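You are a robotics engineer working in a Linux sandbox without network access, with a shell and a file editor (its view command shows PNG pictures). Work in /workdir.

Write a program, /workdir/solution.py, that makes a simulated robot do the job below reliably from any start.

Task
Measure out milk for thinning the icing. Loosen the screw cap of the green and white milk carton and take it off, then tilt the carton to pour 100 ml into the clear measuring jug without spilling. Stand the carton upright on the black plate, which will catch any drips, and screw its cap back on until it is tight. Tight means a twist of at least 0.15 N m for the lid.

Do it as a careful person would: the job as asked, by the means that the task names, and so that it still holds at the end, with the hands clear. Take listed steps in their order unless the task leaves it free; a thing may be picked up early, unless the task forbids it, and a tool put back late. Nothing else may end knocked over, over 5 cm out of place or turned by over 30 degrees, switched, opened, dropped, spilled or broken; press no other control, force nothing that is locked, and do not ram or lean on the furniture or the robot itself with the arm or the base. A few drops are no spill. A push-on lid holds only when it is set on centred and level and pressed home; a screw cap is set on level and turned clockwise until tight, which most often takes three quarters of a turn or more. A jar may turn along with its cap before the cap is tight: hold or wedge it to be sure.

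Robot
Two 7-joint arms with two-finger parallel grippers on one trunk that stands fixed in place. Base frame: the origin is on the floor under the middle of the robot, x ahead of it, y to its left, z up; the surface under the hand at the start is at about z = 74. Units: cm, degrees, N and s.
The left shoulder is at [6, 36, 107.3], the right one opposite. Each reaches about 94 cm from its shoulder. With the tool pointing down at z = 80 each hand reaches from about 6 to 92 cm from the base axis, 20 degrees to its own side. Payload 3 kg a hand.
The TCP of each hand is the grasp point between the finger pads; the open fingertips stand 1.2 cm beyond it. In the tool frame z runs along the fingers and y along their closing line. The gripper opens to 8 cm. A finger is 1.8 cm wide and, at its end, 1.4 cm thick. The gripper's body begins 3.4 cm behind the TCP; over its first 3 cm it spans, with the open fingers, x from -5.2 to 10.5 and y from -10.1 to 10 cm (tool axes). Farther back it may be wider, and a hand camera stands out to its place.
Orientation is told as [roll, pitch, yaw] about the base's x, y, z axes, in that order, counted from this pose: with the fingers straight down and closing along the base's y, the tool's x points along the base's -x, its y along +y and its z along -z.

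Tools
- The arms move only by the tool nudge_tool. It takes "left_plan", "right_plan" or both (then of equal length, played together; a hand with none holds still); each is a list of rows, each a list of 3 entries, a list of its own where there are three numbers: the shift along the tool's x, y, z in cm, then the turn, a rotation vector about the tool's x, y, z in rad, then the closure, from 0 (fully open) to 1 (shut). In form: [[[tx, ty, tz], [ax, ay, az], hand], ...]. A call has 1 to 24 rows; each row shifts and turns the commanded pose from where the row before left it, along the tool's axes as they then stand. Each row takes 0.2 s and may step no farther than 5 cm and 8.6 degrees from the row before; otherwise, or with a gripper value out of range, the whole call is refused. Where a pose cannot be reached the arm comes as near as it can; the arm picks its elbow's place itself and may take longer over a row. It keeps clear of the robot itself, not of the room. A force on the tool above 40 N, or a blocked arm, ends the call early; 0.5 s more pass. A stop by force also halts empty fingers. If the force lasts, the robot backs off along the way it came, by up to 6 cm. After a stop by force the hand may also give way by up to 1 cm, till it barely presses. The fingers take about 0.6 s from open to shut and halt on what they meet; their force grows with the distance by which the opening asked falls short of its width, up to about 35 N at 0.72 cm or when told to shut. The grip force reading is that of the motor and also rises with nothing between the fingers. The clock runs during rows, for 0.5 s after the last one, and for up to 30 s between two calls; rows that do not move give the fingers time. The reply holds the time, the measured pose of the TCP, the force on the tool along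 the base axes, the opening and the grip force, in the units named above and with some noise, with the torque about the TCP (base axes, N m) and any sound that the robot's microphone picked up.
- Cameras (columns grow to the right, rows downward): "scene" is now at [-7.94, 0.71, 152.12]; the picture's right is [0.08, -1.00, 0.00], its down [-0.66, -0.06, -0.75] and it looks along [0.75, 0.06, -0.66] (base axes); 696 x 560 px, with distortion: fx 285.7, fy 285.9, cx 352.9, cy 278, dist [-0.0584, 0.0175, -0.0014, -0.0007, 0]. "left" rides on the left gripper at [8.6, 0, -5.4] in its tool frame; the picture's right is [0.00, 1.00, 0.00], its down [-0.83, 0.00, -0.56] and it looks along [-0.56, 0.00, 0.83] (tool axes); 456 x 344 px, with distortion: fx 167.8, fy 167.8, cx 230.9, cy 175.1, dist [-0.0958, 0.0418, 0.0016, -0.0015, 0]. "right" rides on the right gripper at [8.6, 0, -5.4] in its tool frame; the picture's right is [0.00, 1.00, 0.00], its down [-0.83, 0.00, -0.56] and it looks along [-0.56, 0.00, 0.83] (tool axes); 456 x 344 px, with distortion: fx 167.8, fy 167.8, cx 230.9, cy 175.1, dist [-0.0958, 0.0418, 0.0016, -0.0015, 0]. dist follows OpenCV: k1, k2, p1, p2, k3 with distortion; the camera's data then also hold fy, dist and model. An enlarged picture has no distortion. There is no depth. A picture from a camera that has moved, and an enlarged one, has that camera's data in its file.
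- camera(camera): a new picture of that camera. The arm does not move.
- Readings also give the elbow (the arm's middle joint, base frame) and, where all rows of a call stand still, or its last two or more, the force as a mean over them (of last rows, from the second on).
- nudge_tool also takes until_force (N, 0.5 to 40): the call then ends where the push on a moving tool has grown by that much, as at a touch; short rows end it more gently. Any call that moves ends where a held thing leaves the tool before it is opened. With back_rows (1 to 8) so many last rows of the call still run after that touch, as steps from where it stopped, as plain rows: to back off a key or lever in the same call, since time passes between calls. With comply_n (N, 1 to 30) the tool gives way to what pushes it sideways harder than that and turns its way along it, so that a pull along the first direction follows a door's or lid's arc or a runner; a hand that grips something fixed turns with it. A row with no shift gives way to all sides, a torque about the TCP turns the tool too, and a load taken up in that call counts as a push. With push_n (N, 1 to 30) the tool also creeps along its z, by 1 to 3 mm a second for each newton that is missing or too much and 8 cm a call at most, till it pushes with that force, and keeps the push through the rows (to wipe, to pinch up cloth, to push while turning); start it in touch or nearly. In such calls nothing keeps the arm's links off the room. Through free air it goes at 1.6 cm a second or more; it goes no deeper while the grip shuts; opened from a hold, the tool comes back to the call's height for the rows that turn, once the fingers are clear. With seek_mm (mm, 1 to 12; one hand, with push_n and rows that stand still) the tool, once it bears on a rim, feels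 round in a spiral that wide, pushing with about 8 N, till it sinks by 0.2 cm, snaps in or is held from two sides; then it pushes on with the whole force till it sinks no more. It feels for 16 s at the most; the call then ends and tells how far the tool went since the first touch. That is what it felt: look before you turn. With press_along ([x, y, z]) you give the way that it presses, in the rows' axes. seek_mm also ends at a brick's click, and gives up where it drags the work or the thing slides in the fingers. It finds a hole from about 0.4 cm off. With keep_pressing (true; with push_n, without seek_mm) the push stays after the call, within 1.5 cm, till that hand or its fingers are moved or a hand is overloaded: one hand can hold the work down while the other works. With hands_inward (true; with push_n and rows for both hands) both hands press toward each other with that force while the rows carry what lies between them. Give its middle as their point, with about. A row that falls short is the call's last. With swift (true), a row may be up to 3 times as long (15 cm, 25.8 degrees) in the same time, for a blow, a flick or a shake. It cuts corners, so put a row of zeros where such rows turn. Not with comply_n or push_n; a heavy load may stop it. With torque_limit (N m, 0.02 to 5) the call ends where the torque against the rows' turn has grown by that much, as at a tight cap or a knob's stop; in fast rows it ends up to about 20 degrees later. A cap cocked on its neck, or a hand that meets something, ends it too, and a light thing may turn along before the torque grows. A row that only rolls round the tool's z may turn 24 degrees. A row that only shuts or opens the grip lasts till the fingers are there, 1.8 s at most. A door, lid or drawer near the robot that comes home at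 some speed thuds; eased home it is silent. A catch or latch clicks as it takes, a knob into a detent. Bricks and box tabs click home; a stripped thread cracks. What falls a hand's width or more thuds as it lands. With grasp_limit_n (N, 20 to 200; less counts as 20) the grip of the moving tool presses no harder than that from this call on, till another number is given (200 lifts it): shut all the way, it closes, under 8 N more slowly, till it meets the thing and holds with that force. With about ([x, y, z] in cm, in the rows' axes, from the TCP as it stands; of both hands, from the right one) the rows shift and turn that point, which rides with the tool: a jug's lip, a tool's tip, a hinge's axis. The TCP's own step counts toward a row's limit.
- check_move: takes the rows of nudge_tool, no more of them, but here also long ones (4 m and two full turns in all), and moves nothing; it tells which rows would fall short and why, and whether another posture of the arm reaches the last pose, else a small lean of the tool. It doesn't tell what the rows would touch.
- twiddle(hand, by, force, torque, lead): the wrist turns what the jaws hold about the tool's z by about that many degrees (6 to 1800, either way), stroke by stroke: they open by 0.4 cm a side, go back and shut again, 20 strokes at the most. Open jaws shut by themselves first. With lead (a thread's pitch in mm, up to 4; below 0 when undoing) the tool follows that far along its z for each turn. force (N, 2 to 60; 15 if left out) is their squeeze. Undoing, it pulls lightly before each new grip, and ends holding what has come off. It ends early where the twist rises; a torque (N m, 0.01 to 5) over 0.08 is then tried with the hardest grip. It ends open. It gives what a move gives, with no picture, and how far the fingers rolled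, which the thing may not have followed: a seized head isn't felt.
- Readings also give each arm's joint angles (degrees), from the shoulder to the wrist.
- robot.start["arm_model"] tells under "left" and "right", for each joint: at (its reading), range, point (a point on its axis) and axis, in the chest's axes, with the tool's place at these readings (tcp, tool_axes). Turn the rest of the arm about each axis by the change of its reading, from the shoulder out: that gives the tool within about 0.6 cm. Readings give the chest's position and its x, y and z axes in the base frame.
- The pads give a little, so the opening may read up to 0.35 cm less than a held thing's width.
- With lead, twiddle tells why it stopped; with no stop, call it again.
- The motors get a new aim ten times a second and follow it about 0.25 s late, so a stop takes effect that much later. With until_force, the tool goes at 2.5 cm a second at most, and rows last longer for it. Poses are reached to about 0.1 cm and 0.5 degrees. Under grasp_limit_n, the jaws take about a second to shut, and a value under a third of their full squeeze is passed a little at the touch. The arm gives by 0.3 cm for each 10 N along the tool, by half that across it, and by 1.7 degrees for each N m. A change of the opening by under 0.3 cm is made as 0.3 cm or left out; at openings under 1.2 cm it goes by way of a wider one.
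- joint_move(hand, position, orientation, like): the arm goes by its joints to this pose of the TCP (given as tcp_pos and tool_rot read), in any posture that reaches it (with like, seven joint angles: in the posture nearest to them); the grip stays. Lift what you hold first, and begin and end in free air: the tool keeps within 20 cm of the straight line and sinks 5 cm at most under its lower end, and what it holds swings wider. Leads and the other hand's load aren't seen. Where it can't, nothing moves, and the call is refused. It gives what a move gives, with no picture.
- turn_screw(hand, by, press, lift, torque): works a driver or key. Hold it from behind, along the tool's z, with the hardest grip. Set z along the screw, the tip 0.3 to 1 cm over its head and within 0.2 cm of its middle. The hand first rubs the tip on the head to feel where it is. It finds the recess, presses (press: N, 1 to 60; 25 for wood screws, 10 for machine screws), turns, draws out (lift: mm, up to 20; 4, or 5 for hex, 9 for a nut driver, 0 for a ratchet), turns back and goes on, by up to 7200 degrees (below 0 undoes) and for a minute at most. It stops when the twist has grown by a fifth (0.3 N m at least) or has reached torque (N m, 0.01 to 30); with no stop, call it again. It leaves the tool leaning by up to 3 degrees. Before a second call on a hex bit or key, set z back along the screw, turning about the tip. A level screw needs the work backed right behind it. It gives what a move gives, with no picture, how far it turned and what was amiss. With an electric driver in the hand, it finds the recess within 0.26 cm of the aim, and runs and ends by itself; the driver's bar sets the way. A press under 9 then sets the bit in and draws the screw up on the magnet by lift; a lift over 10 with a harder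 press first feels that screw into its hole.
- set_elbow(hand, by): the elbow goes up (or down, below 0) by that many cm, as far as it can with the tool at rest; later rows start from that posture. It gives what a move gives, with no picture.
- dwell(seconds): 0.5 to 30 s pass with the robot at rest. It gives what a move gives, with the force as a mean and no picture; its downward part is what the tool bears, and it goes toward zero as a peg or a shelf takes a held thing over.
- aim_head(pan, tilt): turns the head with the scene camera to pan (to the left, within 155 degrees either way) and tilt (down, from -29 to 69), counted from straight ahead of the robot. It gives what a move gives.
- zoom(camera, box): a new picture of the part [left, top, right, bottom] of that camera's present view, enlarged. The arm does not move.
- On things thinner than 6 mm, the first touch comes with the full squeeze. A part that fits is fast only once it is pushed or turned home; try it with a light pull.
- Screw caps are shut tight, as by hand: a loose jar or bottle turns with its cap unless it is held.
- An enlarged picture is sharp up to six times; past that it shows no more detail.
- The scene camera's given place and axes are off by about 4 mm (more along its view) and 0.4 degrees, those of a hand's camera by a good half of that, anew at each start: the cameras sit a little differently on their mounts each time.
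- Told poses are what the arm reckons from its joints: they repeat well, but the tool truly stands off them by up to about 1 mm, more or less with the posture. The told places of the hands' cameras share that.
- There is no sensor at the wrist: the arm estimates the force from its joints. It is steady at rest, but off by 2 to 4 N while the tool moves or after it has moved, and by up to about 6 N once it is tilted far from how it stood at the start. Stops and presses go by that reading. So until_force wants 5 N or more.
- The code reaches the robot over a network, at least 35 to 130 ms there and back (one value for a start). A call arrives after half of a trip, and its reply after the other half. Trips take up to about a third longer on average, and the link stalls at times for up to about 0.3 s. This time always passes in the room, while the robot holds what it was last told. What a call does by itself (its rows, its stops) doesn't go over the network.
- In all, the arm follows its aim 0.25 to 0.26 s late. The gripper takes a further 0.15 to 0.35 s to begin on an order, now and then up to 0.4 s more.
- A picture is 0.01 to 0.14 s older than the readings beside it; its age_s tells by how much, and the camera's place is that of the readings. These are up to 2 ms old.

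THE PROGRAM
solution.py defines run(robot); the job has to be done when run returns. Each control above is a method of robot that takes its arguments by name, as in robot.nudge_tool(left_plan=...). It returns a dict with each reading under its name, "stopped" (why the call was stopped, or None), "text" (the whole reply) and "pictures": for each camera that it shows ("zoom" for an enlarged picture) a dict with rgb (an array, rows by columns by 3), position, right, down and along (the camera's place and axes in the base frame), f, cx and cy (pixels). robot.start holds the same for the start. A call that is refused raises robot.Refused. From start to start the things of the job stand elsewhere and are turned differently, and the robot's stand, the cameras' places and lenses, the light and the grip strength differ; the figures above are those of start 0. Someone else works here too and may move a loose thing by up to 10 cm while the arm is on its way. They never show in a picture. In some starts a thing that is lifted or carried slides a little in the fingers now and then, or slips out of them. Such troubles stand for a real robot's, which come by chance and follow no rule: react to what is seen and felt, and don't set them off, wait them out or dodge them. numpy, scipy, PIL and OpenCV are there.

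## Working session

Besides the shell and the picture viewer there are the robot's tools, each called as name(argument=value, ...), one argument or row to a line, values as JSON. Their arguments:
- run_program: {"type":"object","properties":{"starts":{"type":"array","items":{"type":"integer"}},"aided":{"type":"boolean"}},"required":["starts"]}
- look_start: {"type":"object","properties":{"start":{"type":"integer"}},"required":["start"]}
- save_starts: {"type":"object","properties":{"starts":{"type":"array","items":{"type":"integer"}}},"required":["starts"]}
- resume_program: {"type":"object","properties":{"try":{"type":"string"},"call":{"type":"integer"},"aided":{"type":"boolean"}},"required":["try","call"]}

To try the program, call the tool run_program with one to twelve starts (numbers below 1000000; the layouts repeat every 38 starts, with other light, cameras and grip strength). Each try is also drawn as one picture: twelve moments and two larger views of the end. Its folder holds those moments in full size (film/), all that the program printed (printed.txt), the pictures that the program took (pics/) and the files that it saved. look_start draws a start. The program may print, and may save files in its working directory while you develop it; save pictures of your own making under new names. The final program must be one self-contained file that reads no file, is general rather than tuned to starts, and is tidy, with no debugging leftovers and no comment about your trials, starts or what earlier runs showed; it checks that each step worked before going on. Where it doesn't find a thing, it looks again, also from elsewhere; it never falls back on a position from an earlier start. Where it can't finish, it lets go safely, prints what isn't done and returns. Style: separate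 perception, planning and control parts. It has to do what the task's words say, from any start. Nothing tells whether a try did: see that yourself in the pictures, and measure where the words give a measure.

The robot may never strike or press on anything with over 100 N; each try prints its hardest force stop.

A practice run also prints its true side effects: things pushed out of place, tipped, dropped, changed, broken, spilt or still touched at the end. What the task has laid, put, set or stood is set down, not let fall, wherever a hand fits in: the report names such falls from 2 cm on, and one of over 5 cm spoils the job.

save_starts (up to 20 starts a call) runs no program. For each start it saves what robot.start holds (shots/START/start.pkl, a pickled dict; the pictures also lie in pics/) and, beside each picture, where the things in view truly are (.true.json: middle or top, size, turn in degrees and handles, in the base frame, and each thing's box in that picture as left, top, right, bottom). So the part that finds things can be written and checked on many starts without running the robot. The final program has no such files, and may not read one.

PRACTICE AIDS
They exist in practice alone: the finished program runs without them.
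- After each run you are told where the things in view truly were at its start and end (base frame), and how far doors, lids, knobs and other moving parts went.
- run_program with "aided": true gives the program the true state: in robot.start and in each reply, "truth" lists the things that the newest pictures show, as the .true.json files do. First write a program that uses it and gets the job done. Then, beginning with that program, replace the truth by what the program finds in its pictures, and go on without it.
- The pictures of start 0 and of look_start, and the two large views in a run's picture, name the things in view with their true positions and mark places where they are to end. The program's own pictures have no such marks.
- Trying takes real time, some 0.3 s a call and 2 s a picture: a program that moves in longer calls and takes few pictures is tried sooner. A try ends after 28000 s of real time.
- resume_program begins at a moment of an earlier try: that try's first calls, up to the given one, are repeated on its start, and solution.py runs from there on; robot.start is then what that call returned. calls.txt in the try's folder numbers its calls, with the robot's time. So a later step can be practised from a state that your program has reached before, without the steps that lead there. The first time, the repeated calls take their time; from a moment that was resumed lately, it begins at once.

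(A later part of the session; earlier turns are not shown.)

```bash
cd /workdir; ls; ls src dev runs; wc -l src/*; cat src/a_head.py; cat src/b_see.py
```

```text
__pycache__
dev
pics
runs
shots
solution.py
src
start0
tmp
dev:
build.sh
dbg.py
e1.py
e2.py
e3.py
e4.py
e5.py
e6.py
e7.py
e8.py
f1.py
f2.py
f3.py
g1.py
k1.py
k2.py
k3.py
kin.py
lib.py
mont.py
p1.py
p2.py
p3.py
p4.py
plot.py
stubs.py
vis.py

runs:
003_start0
004_start0
005_start0
006_start0
007_start0
008_start0
009_start0
010_start0
011_start0

src:
a_head.py
b_see.py
c_plan.py
d_act.py
  177 src/a_head.py
  105 src/b_see.py
  450 src/c_plan.py
  528 src/d_act.py
 1260 total
"""Measure 100 ml of milk from a screw-cap carton into a clear jug, then stand the
carton on the black plate and screw its cap back on.

The right hand holds and tilts the carton. The left hand works the cap and keeps it
during the pour, while its camera reads the level in the jug.
Units are cm, degrees, N and ml; a pose is a 4 x 4 matrix in the base frame.
"""
import copy
import itertools
from dataclasses import dataclass

import cv2
import numpy as np
from scipy.ndimage import gaussian_filter1d, map_coordinates
from scipy.optimize import least_squares, minimize
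from scipy.spatial.transform import Rotation

# ------------------------------------------------------------------ the things
TARGET_ML = 100.0
TABLE = 74.0
WORK_AREA = ((40.0, 92.0), (-62.0, 36.0))      # x and y range that is searched

CARTON_HALF, CARTON_TOP = 3.45, 22.1           # heights count from the carton's foot
LIP_HEIGHT, LIP_RADIUS = 23.3, 1.1
CAP_TOP, CAP_RADIUS, CAP_HEIGHT = 23.6, 1.35, 1.1
CARTON_BALLS = np.array([(0, 0, z, 4.9) for z in (3, 7, 11, 15, 19.5)])

JUG_HEIGHT, JUG_FOOT_RADIUS, JUG_FLARE = 14.5, 5.15, 0.06
JUG_FLOOR, JUG_FLOOR_RADIUS = 0.27, 4.87
HANDLE_REACH, HANDLE_HALF_WIDTH = 10.4, 1.1

PLATE_RADIUS, PLATE_RIM, PLATE_FLOOR = 9.9, 2.0, 0.85


class Trouble(Exception):
    """A step has not worked and can't be mended."""


# -------------------------------------------------------------------- geometry
X, Y, Z = np.eye(3)
FINGERS_DOWN = np.diag([-1.0, 1.0, -1.0])


def unit(v):
    return v / np.linalg.norm(v, axis=-1, keepdims=True)


def wrap(angle, period=360.0):
    return (angle + period / 2) % period - period / 2


def heading_of(v):
    return float(np.degrees(np.arctan2(v[1], v[0])))


def towards(heading):
    """Level unit vectors at the given headings."""
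    a = np.radians(heading)
    return np.stack([np.cos(a), np.sin(a), np.zeros_like(a)], -1)


def at_height(xy, z):
    return np.array([xy[0], xy[1], z], float)


def turn(axis, angle):
    """Rotation matrix about a unit axis."""
    x, y, z = axis
    c, s = np.cos(np.radians(angle)), np.sin(np.radians(angle))
    k = 1 - c
    return np.array([[c + x * x * k, x * y * k - z * s, x * z * k + y * s],
                     [y * x * k + z * s, c + y * y * k, y * z * k - x * s],
                     [z * x * k - y * s, z * y * k + x * s, c + z * z * k]])


def rotation_vector(rotation):
    return Rotation.from_matrix(rotation).as_rotvec()


def pose(place, rotation=np.eye(3)):
    matrix = np.eye(4)
    matrix[:3, :3], matrix[:3, 3] = rotation, place
    return matrix


def place_of(matrix):
    return matrix[:3, 3]


def shifted(matrix, shift):
    return pose(place_of(matrix) + shift, matrix[:3, :3])


def carry(matrix, points):
    """Points given in a pose's own axes, in the frame of that pose."""
    return np.asarray(points) @ matrix[:3, :3].T + place_of(matrix)


def blend(start, end, part):
    """The pose that part of the way from start to end."""
    spin = Rotation.from_rotvec(part * rotation_vector(start[:3, :3].T @ end[:3, :3])).as_matrix()
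    return pose(place_of(start) + part * (place_of(end) - place_of(start)), start[:3, :3] @ spin)


def separation(start, end):
    """The distance and the angle between two poses."""
    spin = rotation_vector(start[:3, :3].T @ end[:3, :3])
    return float(np.linalg.norm(place_of(end) - place_of(start))), float(np.degrees(np.linalg.norm(spin)))


def between(start, end, step, swing):
    """Poses from start (left out) to end, at most step cm and swing degrees apart."""
    distance, angle = separation(start, end)
    count = max(1, int(np.ceil(max(distance / step, angle / swing))))
    return [blend(start, end, (i + 1) / count) for i in range(count)]


def ring(centre, radius, headings):
    return centre + np.asarray(radius)[..., None] * towards(np.asarray(headings, float))


def box_surface(low, high, spacing):
    """Points that cover the faces of a box."""
    axes = [np.linspace(a, b, int(np.ceil((b - a) / spacing)) + 1) for a, b in zip(low, high)]
    points = np.stack(np.meshgrid(*axes), -1).reshape(-1, 3)
    return points[(np.isclose(points, low) | np.isclose(points, high)).any(1)]


def box_distance(points, low, high):
    out = np.maximum(np.asarray(low) - points, points - np.asarray(high))
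    return np.linalg.norm(np.maximum(out, 0), axis=-1) + np.minimum(out.max(-1), 0)


def jug_radius(height):
    return JUG_FOOT_RADIUS + JUG_FLARE * height


@dataclass
class Carton:
    """The carton standing upright; yaw is the heading of one of its faces."""
    foot: np.ndarray
    yaw: float

    def distance(self, points):
        local = (points - self.foot) @ turn(Z, self.yaw)
        return box_distance(local, (-CARTON_HALF, -CARTON_HALF, 0), (CARTON_HALF, CARTON_HALF, CAP_TOP))

    def balls(self):
        return CARTON_BALLS + np.r_[self.foot, 0]


@dataclass
class Jug:
    """foot is the middle of the jug's round base, handle the heading of its handle."""
    foot: np.ndarray
    handle: float

    def distance(self, points):
        local = (points - self.foot) @ turn(Z, self.handle)
        side = np.hypot(local[:, 0], local[:, 1]) - jug_radius(np.clip(local[:, 2], 0, JUG_HEIGHT))
        over = local[:, 2] - JUG_HEIGHT
        body = np.hypot(np.maximum(side, 0), np.maximum(over, 0)) + np.minimum(np.maximum(side, over), 0)
        handle = box_distance(local, (0, -HANDLE_HALF_WIDTH, 4), (HANDLE_REACH, HANDLE_HALF_WIDTH, JUG_HEIGHT - 0.3))
        spout = box_distance(local, (-6.9, -0.8, JUG_HEIGHT - 1.5), (0, 0.8, JUG_HEIGHT))
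        return np.minimum(body, np.minimum(handle, spout))


@dataclass
class Plate:
    foot: np.ndarray

    def distance(self, points):
        local = points - self.foot
        side, over = np.hypot(local[:, 0], local[:, 1]) - PLATE_RADIUS, local[:, 2] - PLATE_RIM
        return np.hypot(np.maximum(side, 0), np.maximum(over, 0)) + np.minimum(np.maximum(side, over), 0)


# ================================================================== PERCEPTION
CAMERA_PLACE = np.array([8.6, 0.0, -5.4])      # a hand's camera in the tool's axes
CAMERA_LEAN = 34.2                             # of its line of sight toward the fingers


def hidden(eye, points, balls):
    """Which points lie behind one of the balls (x, y, z, radius) as seen from eye."""
    rays = np.reshape(points, (-1, 3)) - eye
    lengths = np.linalg.norm(rays, axis=1)
    centres = balls[:, :3] - eye
    along = (rays / lengths[:, None]) @ centres.T
    beside = (centres ** 2).sum(1) - along ** 2
    covered = (beside < balls[:, 3] ** 2) & (along > 0) & (along < lengths[:, None])
    return covered.any(1).reshape(np.shape(points)[:-1])


class View:
    """A picture and the camera that took it; blocked lists balls that may hide things in it."""

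    def __init__(self, picture, blocked=None):
        self.rgb = np.asarray(picture["rgb"], np.float32)
        self.eye = np.array(picture["position"], float)
        self.axes = np.array([picture[name] for name in ("right", "down", "along")], float).T
        self.focal = np.array([picture["f"], picture.get("fy", picture["f"])], float)
        self.middle = np.array([picture["cx"], picture["cy"]], float)
        self.lens = picture.get("dist")
        self.size = np.array(self.rgb.shape[1::-1])
        self.blocked = np.zeros((0, 4)) if blocked is None else blocked

    def project(self, points):
        local = (np.asarray(points) - self.eye) @ self.axes
        flat = np.clip(local[..., :2] / np.maximum(local[..., 2:], 0.1), -2.5, 2.5)
        if self.lens is not None:
            k1, k2, p1, p2, k3 = self.lens
            x, y = flat[..., 0], flat[..., 1]
            r2 = x * x + y * y
            gain = 1 + r2 * (k1 + r2 * (k2 + r2 * k3))
            flat = np.stack([x * gain + 2 * p1 * x * y + p2 * (r2 + 2 * x * x),
                             y * gain + 2 * p2 * x * y + p1 * (r2 + 2 * y * y)], -1)
        return self.middle + self.focal * flat


def sample(image, pixels):
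    return map_coordinates(image, [pixels[..., 1], pixels[..., 0]], order=1, mode="nearest")


def log_grey(view, blur=0.7):
    return np.log(cv2.GaussianBlur(view.rgb.mean(2), (0, 0), blur) + 2)


def best_of(cost, starts, size):
    """Local minima from several starts; the lowest."""
    fits = [minimize(cost, start, method="Nelder-Mead",
                     options=dict(initial_simplex=start + np.vstack([np.zeros(len(start)), np.diag(size)]),
                                  xatol=2e-3, fatol=1e-5)) for start in np.asarray(starts, float)]
    return min(fits, key=lambda fit: fit.fun)


class LevelGauge:
    """Reads the milk in the jug from a low side view, against a picture of the empty jug."""
    DEPTHS = np.arange(-0.3, 3.0, 0.02)

    def __init__(self, view, jug):
        self.facing = heading_of(view.eye - jug.foot)
        self.foot = self.fit_base(view, jug.foot)
        self.empty = self.steps(view)

    def fit_base(self, view, guess):
        grey = log_grey(view)
        near, sides = self.facing + np.linspace(-75, 75, 50), self.facing + np.array([-83, 83])
        heights = np.linspace(0.6, 3.4, 12)[:, None]

        def shade(foot, height, radius, headings):
            return sample(grey, view.project(ring(foot + np.asarray(height)[..., None] * Z, radius, headings)))

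        def cost(foot):
            floor = shade(foot, 0.2, 4.93, near) - shade(foot, 0.34, 4.83, near)
            walls = shade(foot, heights, jug_radius(heights) + 0.08, sides)
            walls = walls - shade(foot, heights, jug_radius(heights) - 0.37, sides)
            return -floor.mean() - 0.7 * walls.mean()

        across = towards(self.facing + 90)
        grid = [guess + a * across + b * Z for a in np.arange(-1, 1.01, 0.1) for b in np.arange(-0.7, 0.71, 0.07)]
        return best_of(cost, sorted(grid, key=cost)[:3], (0.1, 0.1, 0.05)).x

    def steps(self, view):
        """For each depth and place along the near and the far wall, the step in brightness there."""
        grey, depths = log_grey(view), self.DEPTHS[:, None]
        centres = self.foot + (JUG_FLOOR + depths[..., None]) * Z
        found = []
        for side, sign in ((0, 1), (180, -1)):
            points = ring(centres, JUG_FLOOR_RADIUS + JUG_FLARE * depths, self.facing + side + np.linspace(-50, 50, 60))
            found.append(sign * 10 * gaussian_filter1d(sample(grey, view.project(points)), 2.5, axis=0, order=1))
        return np.array(found)

    def read(self, view):
        """The milk's volume in ml."""
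        steps = self.steps(view)
        near, far = np.minimum(steps, steps - self.empty).mean(2)
        if near[np.abs(self.DEPTHS) < 0.12].max() < 0.1 and steps[0].mean(1)[np.abs(self.DEPTHS) < 0.12].max() < 0.25:
            return 0.0
        depth = max(0.0, self.DEPTHS[np.argmax(far + 0.5 * np.where(self.DEPTHS > 0.25, near, 0))])
        return float(np.pi * depth * (JUG_FLOOR_RADIUS + JUG_FLARE * depth / 2) ** 2)
```

```bash
cd /workdir; cat src/c_plan.py
```

```text
# ==================================================================== PLANNING
GRIP_HEIGHT = 8.5           # of the right hand's grasp above the carton's foot
HIGH_GRIP = 20.3            # the same, for a grasp over the jug's rim
GRIP_SHORT = 0.45           # the grasp point stays this far short of the carton's axis
STAND_OFF = 9.0             # the right hand comes down this far from the grasp
READY_Z = 114.0             # at this height the level hand clears everything
CARRY_GAP = 4.5             # under the carton's foot while it is carried
WAIT_GAP = 3.0              # the carton waits this far from where its tilt begins
LOOK_GAP = 6.0              # the left hand looks at the cap or the neck from this far above
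LOOKOUT_Z = 122.0           # of the left camera while it looks at the jug or the plate
GAUGE_HEIGHT = 10.5         # of the left camera above the table while it reads the level
GAUGE_TILT = 45.0           # no milk flows up to this tilt
MAX_TILT = 97.0
SAFE_GAP = 1.0              # least planned distance from any thing
ARM_GAP = 3.0               # least planned distance between the arms
ELBOW_OPEN = 36.0           # the elbow's angle near which the arm is stretched out

# Tilt, the lip's distance short of the jug's axis, the lip's height above the table.
POUR_TRACK = np.array([(0, 20.0, 27.8), (20, 13.5, 27.0), (30, 10.0, 26.0), (40, 6.0, 24.8), (50, 2.5, 23.7),
                       (55, 1.2, 23.2), (60, 0.0, 22.9), (65, -1.2, 22.6), (70, -1.5, 21.7), (75, -1.5, 20.9),
                       (80, -1.5, 20.0), (85, -1.5, 19.3), (90, -1.5, 18.7), (100, -1.0, 18.4)])
POUR_ASIDE = 0.8            # the lip stays this far to the hand's side of the jug's axis

HAND_POINTS = np.vstack([box_surface((-2.4, -10.1, -10.0), (2.4, 10.1, -3.4), 1.7),
                         box_surface((-3.2, -5.0, -10.0), (3.2, 5.0, -5.0), 3.4),
                         box_surface((7.0, -1.6, -7.6), (10.6, 1.6, -3.4), 2.2),
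                         box_surface((-0.9, -5.6, -3.4), (0.9, 5.6, 1.2), 2.3)])
CARTON_POINTS = box_surface((-CARTON_HALF, -CARTON_HALF, 0), (CARTON_HALF, CARTON_HALF, CARTON_TOP), 1.4)
HAND_BALLS = np.array([(0, y, -6.7, 4.3) for y in (-7, -3.5, 0, 3.5, 7)] + [(8.8, 0, -5.5, 2.8), (0, 0, -1, 3.0)])


def level_hand(heading):
    """Fingers level and along the heading, camera on top."""
    ahead = towards(heading)
    return np.c_[Z, np.cross(ahead, Z), ahead]


def down_hand(yaw):
    return turn(Z, yaw) @ FINGERS_DOWN


def grasp_pose(foot, heading, height, back=0.0):
    return pose(foot + height * Z - (GRIP_SHORT + back) * towards(heading), level_hand(heading))


def hold_at(height):
    """The carton's pose in the right hand's axes; the carton's own x runs along the fingers."""
    return np.linalg.inv(grasp_pose(np.zeros(3), 0.0, height))


def raised_to(matrix, z):
    return pose(at_height(place_of(matrix), z), matrix[:3, :3])


def standing_pose(foot, heading, hold):
    """The right hand's pose that has the carton upright at foot."""
    return pose(foot, turn(Z, heading)) @ np.linalg.inv(hold)


def pouring_pose(jug, heading, side, hold, tilt, short, height):
    """The right hand's pose that has the carton tilted toward the jug, from its left (side 1) or right (-1)."""
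    ahead = towards(heading)
    lip = jug.foot + short * towards(heading + 90 * side) - POUR_ASIDE * ahead + height * Z
    rotation = turn(ahead, side * tilt) @ level_hand(heading)
    return pose(lip - rotation @ carry(hold, (0, -side * LIP_RADIUS, LIP_HEIGHT)), rotation)


@dataclass
class PourTrack:
    """Where the lip goes as the carton tilts: rows as in POUR_TRACK."""
    heading: float
    side: int
    rows: np.ndarray
    detour: float           # how far it strays from the usual track where milk may flow

    @classmethod
    def around(cls, jug, heading, side, hold):
        """The usual track, drawn back or raised where the hand or the carton would come near the jug."""
        body = np.vstack([HAND_POINTS, carry(hold, CARTON_POINTS)])
        rows, detour = [], 0.0
        for tilt, short, height in POUR_TRACK:
            weight = np.interp(tilt, (50, 70), (0.3, 1.5))
            changes = itertools.product((0, 0.7, 1.5, 2.5, 4), (0, 0.6, 1.2, 2, 3))
            for back, up in sorted(changes, key=lambda change: weight * change[0] + change[1]):
                hand = pouring_pose(jug, heading, side, hold, tilt, short + back, height + up)
                if jug.distance(carry(hand, body)).min() >= SAFE_GAP + 0.3:
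                    break
            else:
                return None
            rows.append((tilt, short + back, height + up))
            if 60 < tilt <= 90:
                detour = max(detour, weight * back + up)
        return cls(heading, side, np.array(rows), detour)

    def pose_at(self, jug, hold, tilt):
        short, height = (np.interp(tilt, self.rows[:, 0], self.rows[:, i]) for i in (1, 2))
        return pouring_pose(jug, self.heading, self.side, hold, tilt, short, height)


def carton_holds(tilt):
    """How much milk stays in the carton at this tilt."""
    width = 2 * CARTON_HALF - 0.1
    behind_lip = np.linspace(LIP_HEIGHT - CARTON_TOP, LIP_HEIGHT, 200)
    depth = np.clip(width / 2 - LIP_RADIUS + behind_lip / np.tan(np.radians(tilt)), 0, width)
    return float(depth.mean() * width * CARTON_TOP)


def tilt_to_pour(tilt, ml):
    """The tilt at which the carton holds so much less than at this one."""
    tilts = np.arange(MAX_TILT, GAUGE_TILT - 10, -0.5)
    return float(np.interp(carton_holds(tilt) - ml, [carton_holds(t) for t in tilts], tilts))


def viewing_pose(eye, target, raised=8.0):
    """A hand's pose with its camera at eye and the target that many degrees from the
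    picture's middle, on the side away from the fingers."""
    sight = target - eye
    rise = np.degrees(np.arctan2(sight[2], np.hypot(sight[0], sight[1])))
    rotation = turn(Z, heading_of(sight)) @ turn(Y, CAMERA_LEAN - 90 - rise - raised) @ FINGERS_DOWN
    return pose(eye - rotation @ CAMERA_PLACE, rotation)


LEFT_PARK = pose((33.0, 50.0, 120.0), down_hand(0.0))
SURVEY_POSES = {"left": viewing_pose(np.array([42.0, 26.0, 124.0]), np.array([63.0, -2.0, 80.0]), 14.0),
                "right": viewing_pose(np.array([42.0, -34.0, 124.0]), np.array([64.0, -22.0, 80.0]), 14.0)}


class Arm:
    """Kinematics and a coarse shape of one arm."""

    def __init__(self, start, hand):
        model, chest = start["arm_model"][hand], np.array(start["chest position"])
        self.home = np.array(model["at"])
        self.low, self.high = np.array(model["range"]).T
        self.low[3] = ELBOW_OPEN
        self.points = np.array(model["point"]) + chest
        self.axes = unit(np.array(model["axis"]))
        axes = Rotation.from_matrix(np.array(model["tool_axes"]).T).as_matrix()
        self.tool = pose(np.array(model["tcp"]) + chest, axes)
        self.shoulder = self.points[0]

    def forward(self, joints):
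        """The tool's pose, and a point and the direction of each joint's axis."""
        rotation, shift = np.eye(3), np.zeros(3)
        points, axes = np.empty((7, 3)), np.empty((7, 3))
        for i in range(7):
            points[i], axes[i] = rotation @ self.points[i] + shift, rotation @ self.axes[i]
            step = turn(axes[i], joints[i] - self.home[i])
            rotation, shift = step @ rotation, step @ (shift - points[i]) + points[i]
        return pose(shift, rotation) @ self.tool, points, axes

    def solve(self, goal, joints, rounds=12):
        """The joint angles for a pose, by the least motion from joints; None if there are none."""
        joints = np.array(joints, float)
        for _ in range(rounds):
            tool, points, axes = self.forward(joints)
            error = np.r_[(place_of(goal) - place_of(tool)) / 30, rotation_vector(goal[:3, :3] @ tool[:3, :3].T)]
            if np.linalg.norm(error) < 3e-3:
                return joints
            jacobian = np.vstack([np.cross(axes, place_of(tool) - points).T / 30, axes.T])
            change = jacobian.T @ np.linalg.solve(jacobian @ jacobian.T + 1e-3 * np.eye(6), error)
            joints = np.clip(joints + np.degrees(change) * min(1, 0.4 / np.abs(change).max()), self.low, self.high)
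        return None

    def freedom(self, joints):
        """Degrees left to the nearest joint limit."""
        return float(np.minimum(joints - self.low, self.high - joints).min())

    def follow(self, joints, route):
        """The postures along a route of poses; None where a joint comes near its limit."""
        postures, last = [np.array(joints, float)], self.forward(joints)[0]
        least = min(4.0, self.freedom(postures[0]) - 0.5)
        for goal in route:
            for step in between(last, goal, 4.0, 10.0):
                postures.append(self.solve(step, postures[-1]))
                if postures[-1] is None or self.freedom(postures[-1]) < least:
                    return None
            last = goal
        return postures

    def shape(self, joints, hold=None, fine=False):
        """Balls (x, y, z, radius) that cover the links, the hand and a held carton."""
        tool, points, axes = self.forward(joints)
        wrist, across, fingers = points[4], axes[5], tool[:3, 2]
        forearm = axes[4] * np.sign(axes[4] @ (wrist - points[3]))
        centres = [points[2], points[3], wrist]
        centres += [wrist - back * forearm for back in (22, 29, 36)]
        centres += [wrist - back * forearm + 7 * across for back in (0, 6, 12, 17)]
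        centres += [points[6] - back * fingers for back in (4, 8, 12.5)]
        balls = [np.c_[centres, [7.5, 7.5, 5.5] + [6.5] * 3 + [5.7] * 4 + [5.2] * 3]]
        parts = [(tool, HAND_POINTS if fine else HAND_BALLS)]
        if hold is not None:
            parts.append((tool @ hold, CARTON_POINTS if fine else CARTON_BALLS))
        for frame, part in parts:
            balls.append(np.c_[carry(frame, part[:, :3]), np.zeros(len(part)) if fine else part[:, 3]])
        return np.vstack(balls)

    def sweep(self, postures, hold=None, fine=False):
        return np.vstack([self.shape(joints, hold, fine) for joints in postures])


def gap_to(things, balls):
    return min(float((thing.distance(balls[:, :3]) - balls[:, 3]).min()) for thing in things)


def gap_between(balls, others):
    spans = np.linalg.norm(balls[:, None, :3] - others[None, :, :3], axis=-1)
    return float((spans - balls[:, None, 3] - others[None, :, 3]).min())


def headroom(balls):
    return float((balls[:, 2] - balls[:, 3]).min()) - TABLE


@dataclass
class Grasp:
    heading: float
    height: float
    ready: np.ndarray       # the posture above the place where the hand comes down
    holding: np.ndarray     # the posture at the grasp
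    merit: float


@dataclass
class Carry:
    heading: float
    route: list
    postures: list
    merit: float


@dataclass
class Pour:
    track: PourTrack
    route: list             # to the place where the carton waits beside the jug
    waiting: np.ndarray     # the posture there
    tilting: list           # the postures from the tilt at which the level must be in view
    merit: float


class Planner:
    """Chooses grasps and routes that are within reach and clear of the things."""

    def __init__(self, start):
        self.left, self.right = Arm(start, "left"), Arm(start, "right")
        self.parked_joints = self.left.solve(LEFT_PARK, (-20, -25, 0, 130, 0, 75, -20), 40)
        self.parked = self.left.shape(self.parked_joints)

    def comfort(self, postures, gap):
        """Room to the joint limits and to the things, each counted up to what is ample."""
        return min(min(self.right.freedom(joints) for joints in postures), 20.0) / 8 + min(gap, 3.0)

    def left_bearing(self, spot):
        return heading_of(spot - self.left.shoulder)

    def over_cap(self, foot):
        """The left arm's posture over the cap of a carton at foot; None if it can't work there."""
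        bearing, joints = self.left_bearing(foot), None
        for height in (CAP_TOP + LOOK_GAP, CAP_TOP):
            seed = (-bearing, 20, 0, 90, 0, 60, -45) if joints is None else joints
            joints = self.left.solve(pose(foot + height * Z, down_hand(bearing - 45)), seed, 40)
            if joints is None or self.left.freedom(joints) < 3:
                return None
        return joints

    def arms_apart(self, foot, right_joints):
        left_joints = self.over_cap(foot)
        if left_joints is None:
            return -np.inf
        return gap_between(self.left.shape(left_joints), self.right.shape(right_joints))

    def grasps(self, carton, things, height):
        """The side grasps of the standing carton that can be made, the best first."""
        bearing, found = heading_of(carton.foot - self.right.shoulder), []
        for heading in carton.yaw + np.arange(0, 360, 90):
            aside = wrap(heading - bearing)
            if abs(aside) > 135:
                continue
            goal, back = (grasp_pose(carton.foot, heading, height, b) for b in (0.0, STAND_OFF))
            bent = 180 - max(30, abs(aside))
            for swivel, wrist in itertools.product((-50, -30, -10, 15), (-bent, bent, 0)):
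                holding = self.right.solve(goal, (bearing - 0.7 * swivel, 40, swivel, 120, wrist, 60, 0), 40)
                postures = None if holding is None else self.right.follow(holding, [back, raised_to(back, READY_Z)])
                if postures is None:
                    continue
                balls = self.right.sweep(postures, fine=True)
                gap = gap_to(things, balls)
                apart = gap_between(self.right.sweep(postures[::3]), self.parked)
                if gap >= SAFE_GAP and headroom(balls) > 2.5 and apart >= ARM_GAP:
                    merit = self.comfort(postures, gap) - abs(swivel + 20) / 60
                    found.append(Grasp(wrap(heading), height, postures[-1], holding, merit))
        return sorted(found, key=lambda grasp: -grasp.merit)

    def transfer(self, joints, hold, goal, things):
        """The lowest clear way to take the upright carton to the hand's pose goal: route, postures, gap."""
        start = self.right.forward(joints)[0]
        needed = min(SAFE_GAP + 0.5, gap_to(things, self.right.shape(joints, hold, True)) - 0.2)
        for under, drawn_in in itertools.product((CARRY_GAP, JUG_HEIGHT + 3.0), (0.0, 8.0, -8.0, 16.0, 24.0)):
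            ends = [shifted(end, max(0.0, TABLE + under - place_of(end @ hold)[2]) * Z) for end in (start, goal)]
            middle = blend(*ends, 0.5)
            middle = shifted(middle, drawn_in * towards(heading_of(self.right.shoulder - place_of(middle))))
            route = [ends[0], middle, ends[1], goal]
            postures = self.right.follow(joints, route)
            if postures is None and drawn_in == 0:
                return None
            if postures is not None:
                gap = gap_to(things, self.right.sweep(postures[1:], hold, fine=True))
                if gap >= needed:
                    return route, postures, gap
        return None

    def pours(self, joints, hold, jug):
        """The ways to bring the carton beside the jug and tilt it there, the best first."""
        bearing, found = heading_of(jug.foot - self.right.shoulder), []
        for side, heading in itertools.product((1, -1), bearing + np.arange(-110, -10, 8)):
            track = PourTrack.around(jug, heading, side, hold)
            if track is None:
                continue
            tilts = [track.pose_at(jug, hold, tilt) for tilt in np.arange(0, 96, 5)]
            way = self.transfer(joints, hold, shifted(tilts[0], WAIT_GAP * towards(heading + 90 * side)), [jug])
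            postures = way and self.right.follow(way[1][-1], tilts)
            if not postures:
                continue
            gap = gap_to([jug], self.right.sweep(postures, hold, fine=True))
            if gap >= SAFE_GAP - 0.2:
                merit = self.comfort(way[1] + postures, 2 * gap) - len(way[1]) / 30 - track.detour
                tilting = [q for q in postures if self.right.forward(q)[0][2, 0] < np.cos(np.radians(GAUGE_TILT - 1))]
                found.append(Pour(track, way[0], way[1][-1], tilting, merit))
        return sorted(found, key=lambda pour: -pour.merit)

    def left_way(self, left_joints, route, right_balls):
        """How far the left arm stays from the right one along a route, and from its joint limits."""
        postures = self.left.follow(left_joints, route)
        if postures is None:
            return -np.inf, 0.0
        apart = gap_between(self.left.sweep(postures[:0:-2]), right_balls)
        return apart, min(self.left.freedom(joints) for joints in postures)

    def gauge_route(self, left_joints, jug, plate, pour, hold):
        """The left hand's way to a place from where it sees the jug's base while milk may flow."""
        waiting = self.right.shape(pour.waiting, hold)
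        moving = np.vstack([waiting, self.right.sweep(pour.tilting[::3], hold)])
        skin = self.right.sweep(pour.tilting[::2], hold, fine=True)
        skin = skin[skin[:, 2] - skin[:, 3] < TABLE + GAUGE_HEIGHT + 2]
        level, best = jug.foot + 2.2 * Z, (-np.inf, None)
        for direction, distance in itertools.product(np.arange(50, 150, 8), (38.0, 44.0, 50.0)):
            eye = jug.foot + distance * towards(direction) + GAUGE_HEIGHT * Z
            seen = ring(level, JUG_FOOT_RADIUS, heading_of(eye - level) + np.array([90, 135, 180, 225, 270]))
            sight = (seen + np.linspace(0, 0.8, 17)[:, None, None] * (eye - seen)).reshape(-1, 3)
            view = gap_between(np.c_[sight, np.zeros(len(sight))], skin)
            low_sight = np.linspace(ring(jug.foot, JUG_FOOT_RADIUS, heading_of(eye - level)), eye, 20)
            if eye[0] < 30 or view < 1.0 or plate.distance(low_sight).min() < 0.3:
                continue
            goal = viewing_pose(eye, level)
            route = [raised_to(goal, READY_Z), goal]
            apart, freedom = self.left_way(left_joints, route, moving)
            if apart >= ARM_GAP:
                merit = min(view, 2.5) + min(apart, 8) / 3 + min(freedom, 20) / 8 - distance / 8
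                best = max(best, (merit, route), key=lambda option: option[0])
        return best[1]

    def pour_with_gauge(self, joints, hold, jug, plate):
        """The best pour whose level the left camera can read, and the left hand's way for that."""
        for pour in self.pours(joints, hold, jug)[:8]:
            route = self.gauge_route(self.parked_joints, jug, plate, pour, hold)
            if route is not None:
                return pour, route
        return None, None

    def lookouts(self, left_joints, targets, right_balls):
        """Ways for the left hand to high places from where it sees the targets, the best first."""
        centre, found = targets.mean(0), []
        inward = heading_of(self.left.shoulder - centre)
        start = self.left.forward(left_joints)[0]
        for distance, aside in itertools.product((14.0, 26.0, 38.0, 50.0, 62.0), (-70, -45, -20, 0, 25)):
            eye = at_height(centre, LOOKOUT_Z) + distance * towards(inward + aside)
            route = [raised_to(start, max(start[2, 3], READY_Z)), viewing_pose(eye, centre, 12.0)]
            apart, freedom = self.left_way(left_joints, route, right_balls)
            if apart >= ARM_GAP:
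                seen = 1 - hidden(eye, targets, right_balls).mean()
                found.append((10 * seen - distance / 12 + min(apart, 8) / 5 + min(freedom, 20) / 10, route))
        return [route for _, route in sorted(found, key=lambda option: -option[0])]

    def set_downs(self, joints, hold, foot, things, asides):
        """The ways to stand the held carton at foot and withdraw the hand, the best first."""
        bearing, found = heading_of(foot - self.right.shoulder), []
        for heading in bearing + asides:
            goal = standing_pose(foot, heading, hold)
            way = self.transfer(joints, hold, goal, things)
            back = shifted(goal, -STAND_OFF * towards(heading))
            leaving = way and self.right.follow(way[1][-1], [back, raised_to(back, READY_Z)])
            if not leaving:
                continue
            balls = self.right.sweep(leaving, fine=True)
            gap = min(way[2], gap_to(things, balls))
            if gap >= SAFE_GAP and headroom(balls) > 2.5:
                merit = self.comfort(way[1] + leaving, gap) - abs(wrap(heading - bearing + 40)) / 60
                found.append(Carry(heading, way[0], way[1], merit))
        return sorted(found, key=lambda way: -way.merit)

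    def onto_plate(self, joints, hold, plate, jug):
        """The way to stand the carton on the plate, as near its middle as the arms reach."""
        inward = towards(heading_of(self.right.shoulder - plate.foot))
        for offset in (0.0, 1.2, 1.8, 2.4, 3.0):
            foot = plate.foot + offset * inward + PLATE_FLOOR * Z
            for way in self.set_downs(joints, hold, foot, [jug], np.r_[-100:-30:8, -28:-4:4]):
                if self.arms_apart(foot, way.postures[-1]) >= ARM_GAP:
                    return way
        return None

    def onto_free_spot(self, joints, hold, jug, plate, bare):
        """The way to stand the carton on bare table nearby, where both hands can work on it."""
        now = place_of(self.right.forward(joints)[0] @ hold)
        spots = np.array([(x, y, TABLE) for x in np.arange(44, 72, 2.0) for y in np.arange(-22, 22, 2.0)])
        spots = spots[(jug.distance(spots + 8 * Z) > 12) & (plate.distance(spots + Z) > 5.5)]
        spots = spots[np.linalg.norm((spots - self.left.shoulder)[:, :2], axis=1) < 70]
        under = np.vstack([ring(0, radius, np.arange(0, 360, 30)) for radius in (0, 3, 6)])
        spots = [spot for spot in spots if bare(spot + under).all()]
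        for spot in sorted(spots, key=lambda spot: np.linalg.norm(spot - now))[:40:3]:
            for way in self.set_downs(joints, hold, spot, [jug, plate], np.r_[-70:-10:10, 20:110:10]):
                if self.working_grasps(Carton(spot, way.heading), jug, plate):
                    return way
        return None

    def working_grasps(self, carton, jug, plate):
        """The low grasps with the wrist turned over, as pouring needs, that let the left hand at the cap."""
        return [grasp for grasp in self.grasps(carton, [jug, plate], GRIP_HEIGHT)
                if grasp.holding[4] < -20 and self.arms_apart(carton.foot, grasp.holding) >= ARM_GAP]

    def choose_grasp(self, carton, jug, plate):
        """A grasp for the whole job and True; else one to shift the carton first and False."""
        hold, best = hold_at(GRIP_HEIGHT), (-np.inf, None)
        for grasp in self.working_grasps(carton, jug, plate)[:4]:
            pour = self.pour_with_gauge(grasp.holding, hold, jug, plate)[0]
            if pour is not None and self.onto_plate(pour.waiting, hold, plate, jug) is not None:
                best = max(best, (pour.merit + grasp.merit / 2, grasp), key=lambda option: option[0])
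                if pour.track.detour == 0:
                    break
        if best[1] is not None:
            return best[1], True
        for height in (GRIP_HEIGHT, HIGH_GRIP):
            for grasp in self.grasps(carton, [jug, plate], height):
                return grasp, False
        return None, False

    def swing_gap(self, start, end, things):
        """How far the right arm stays from the things when it goes by its joints."""
        return gap_to(things, self.right.sweep(np.linspace(start, end, 12)))
```

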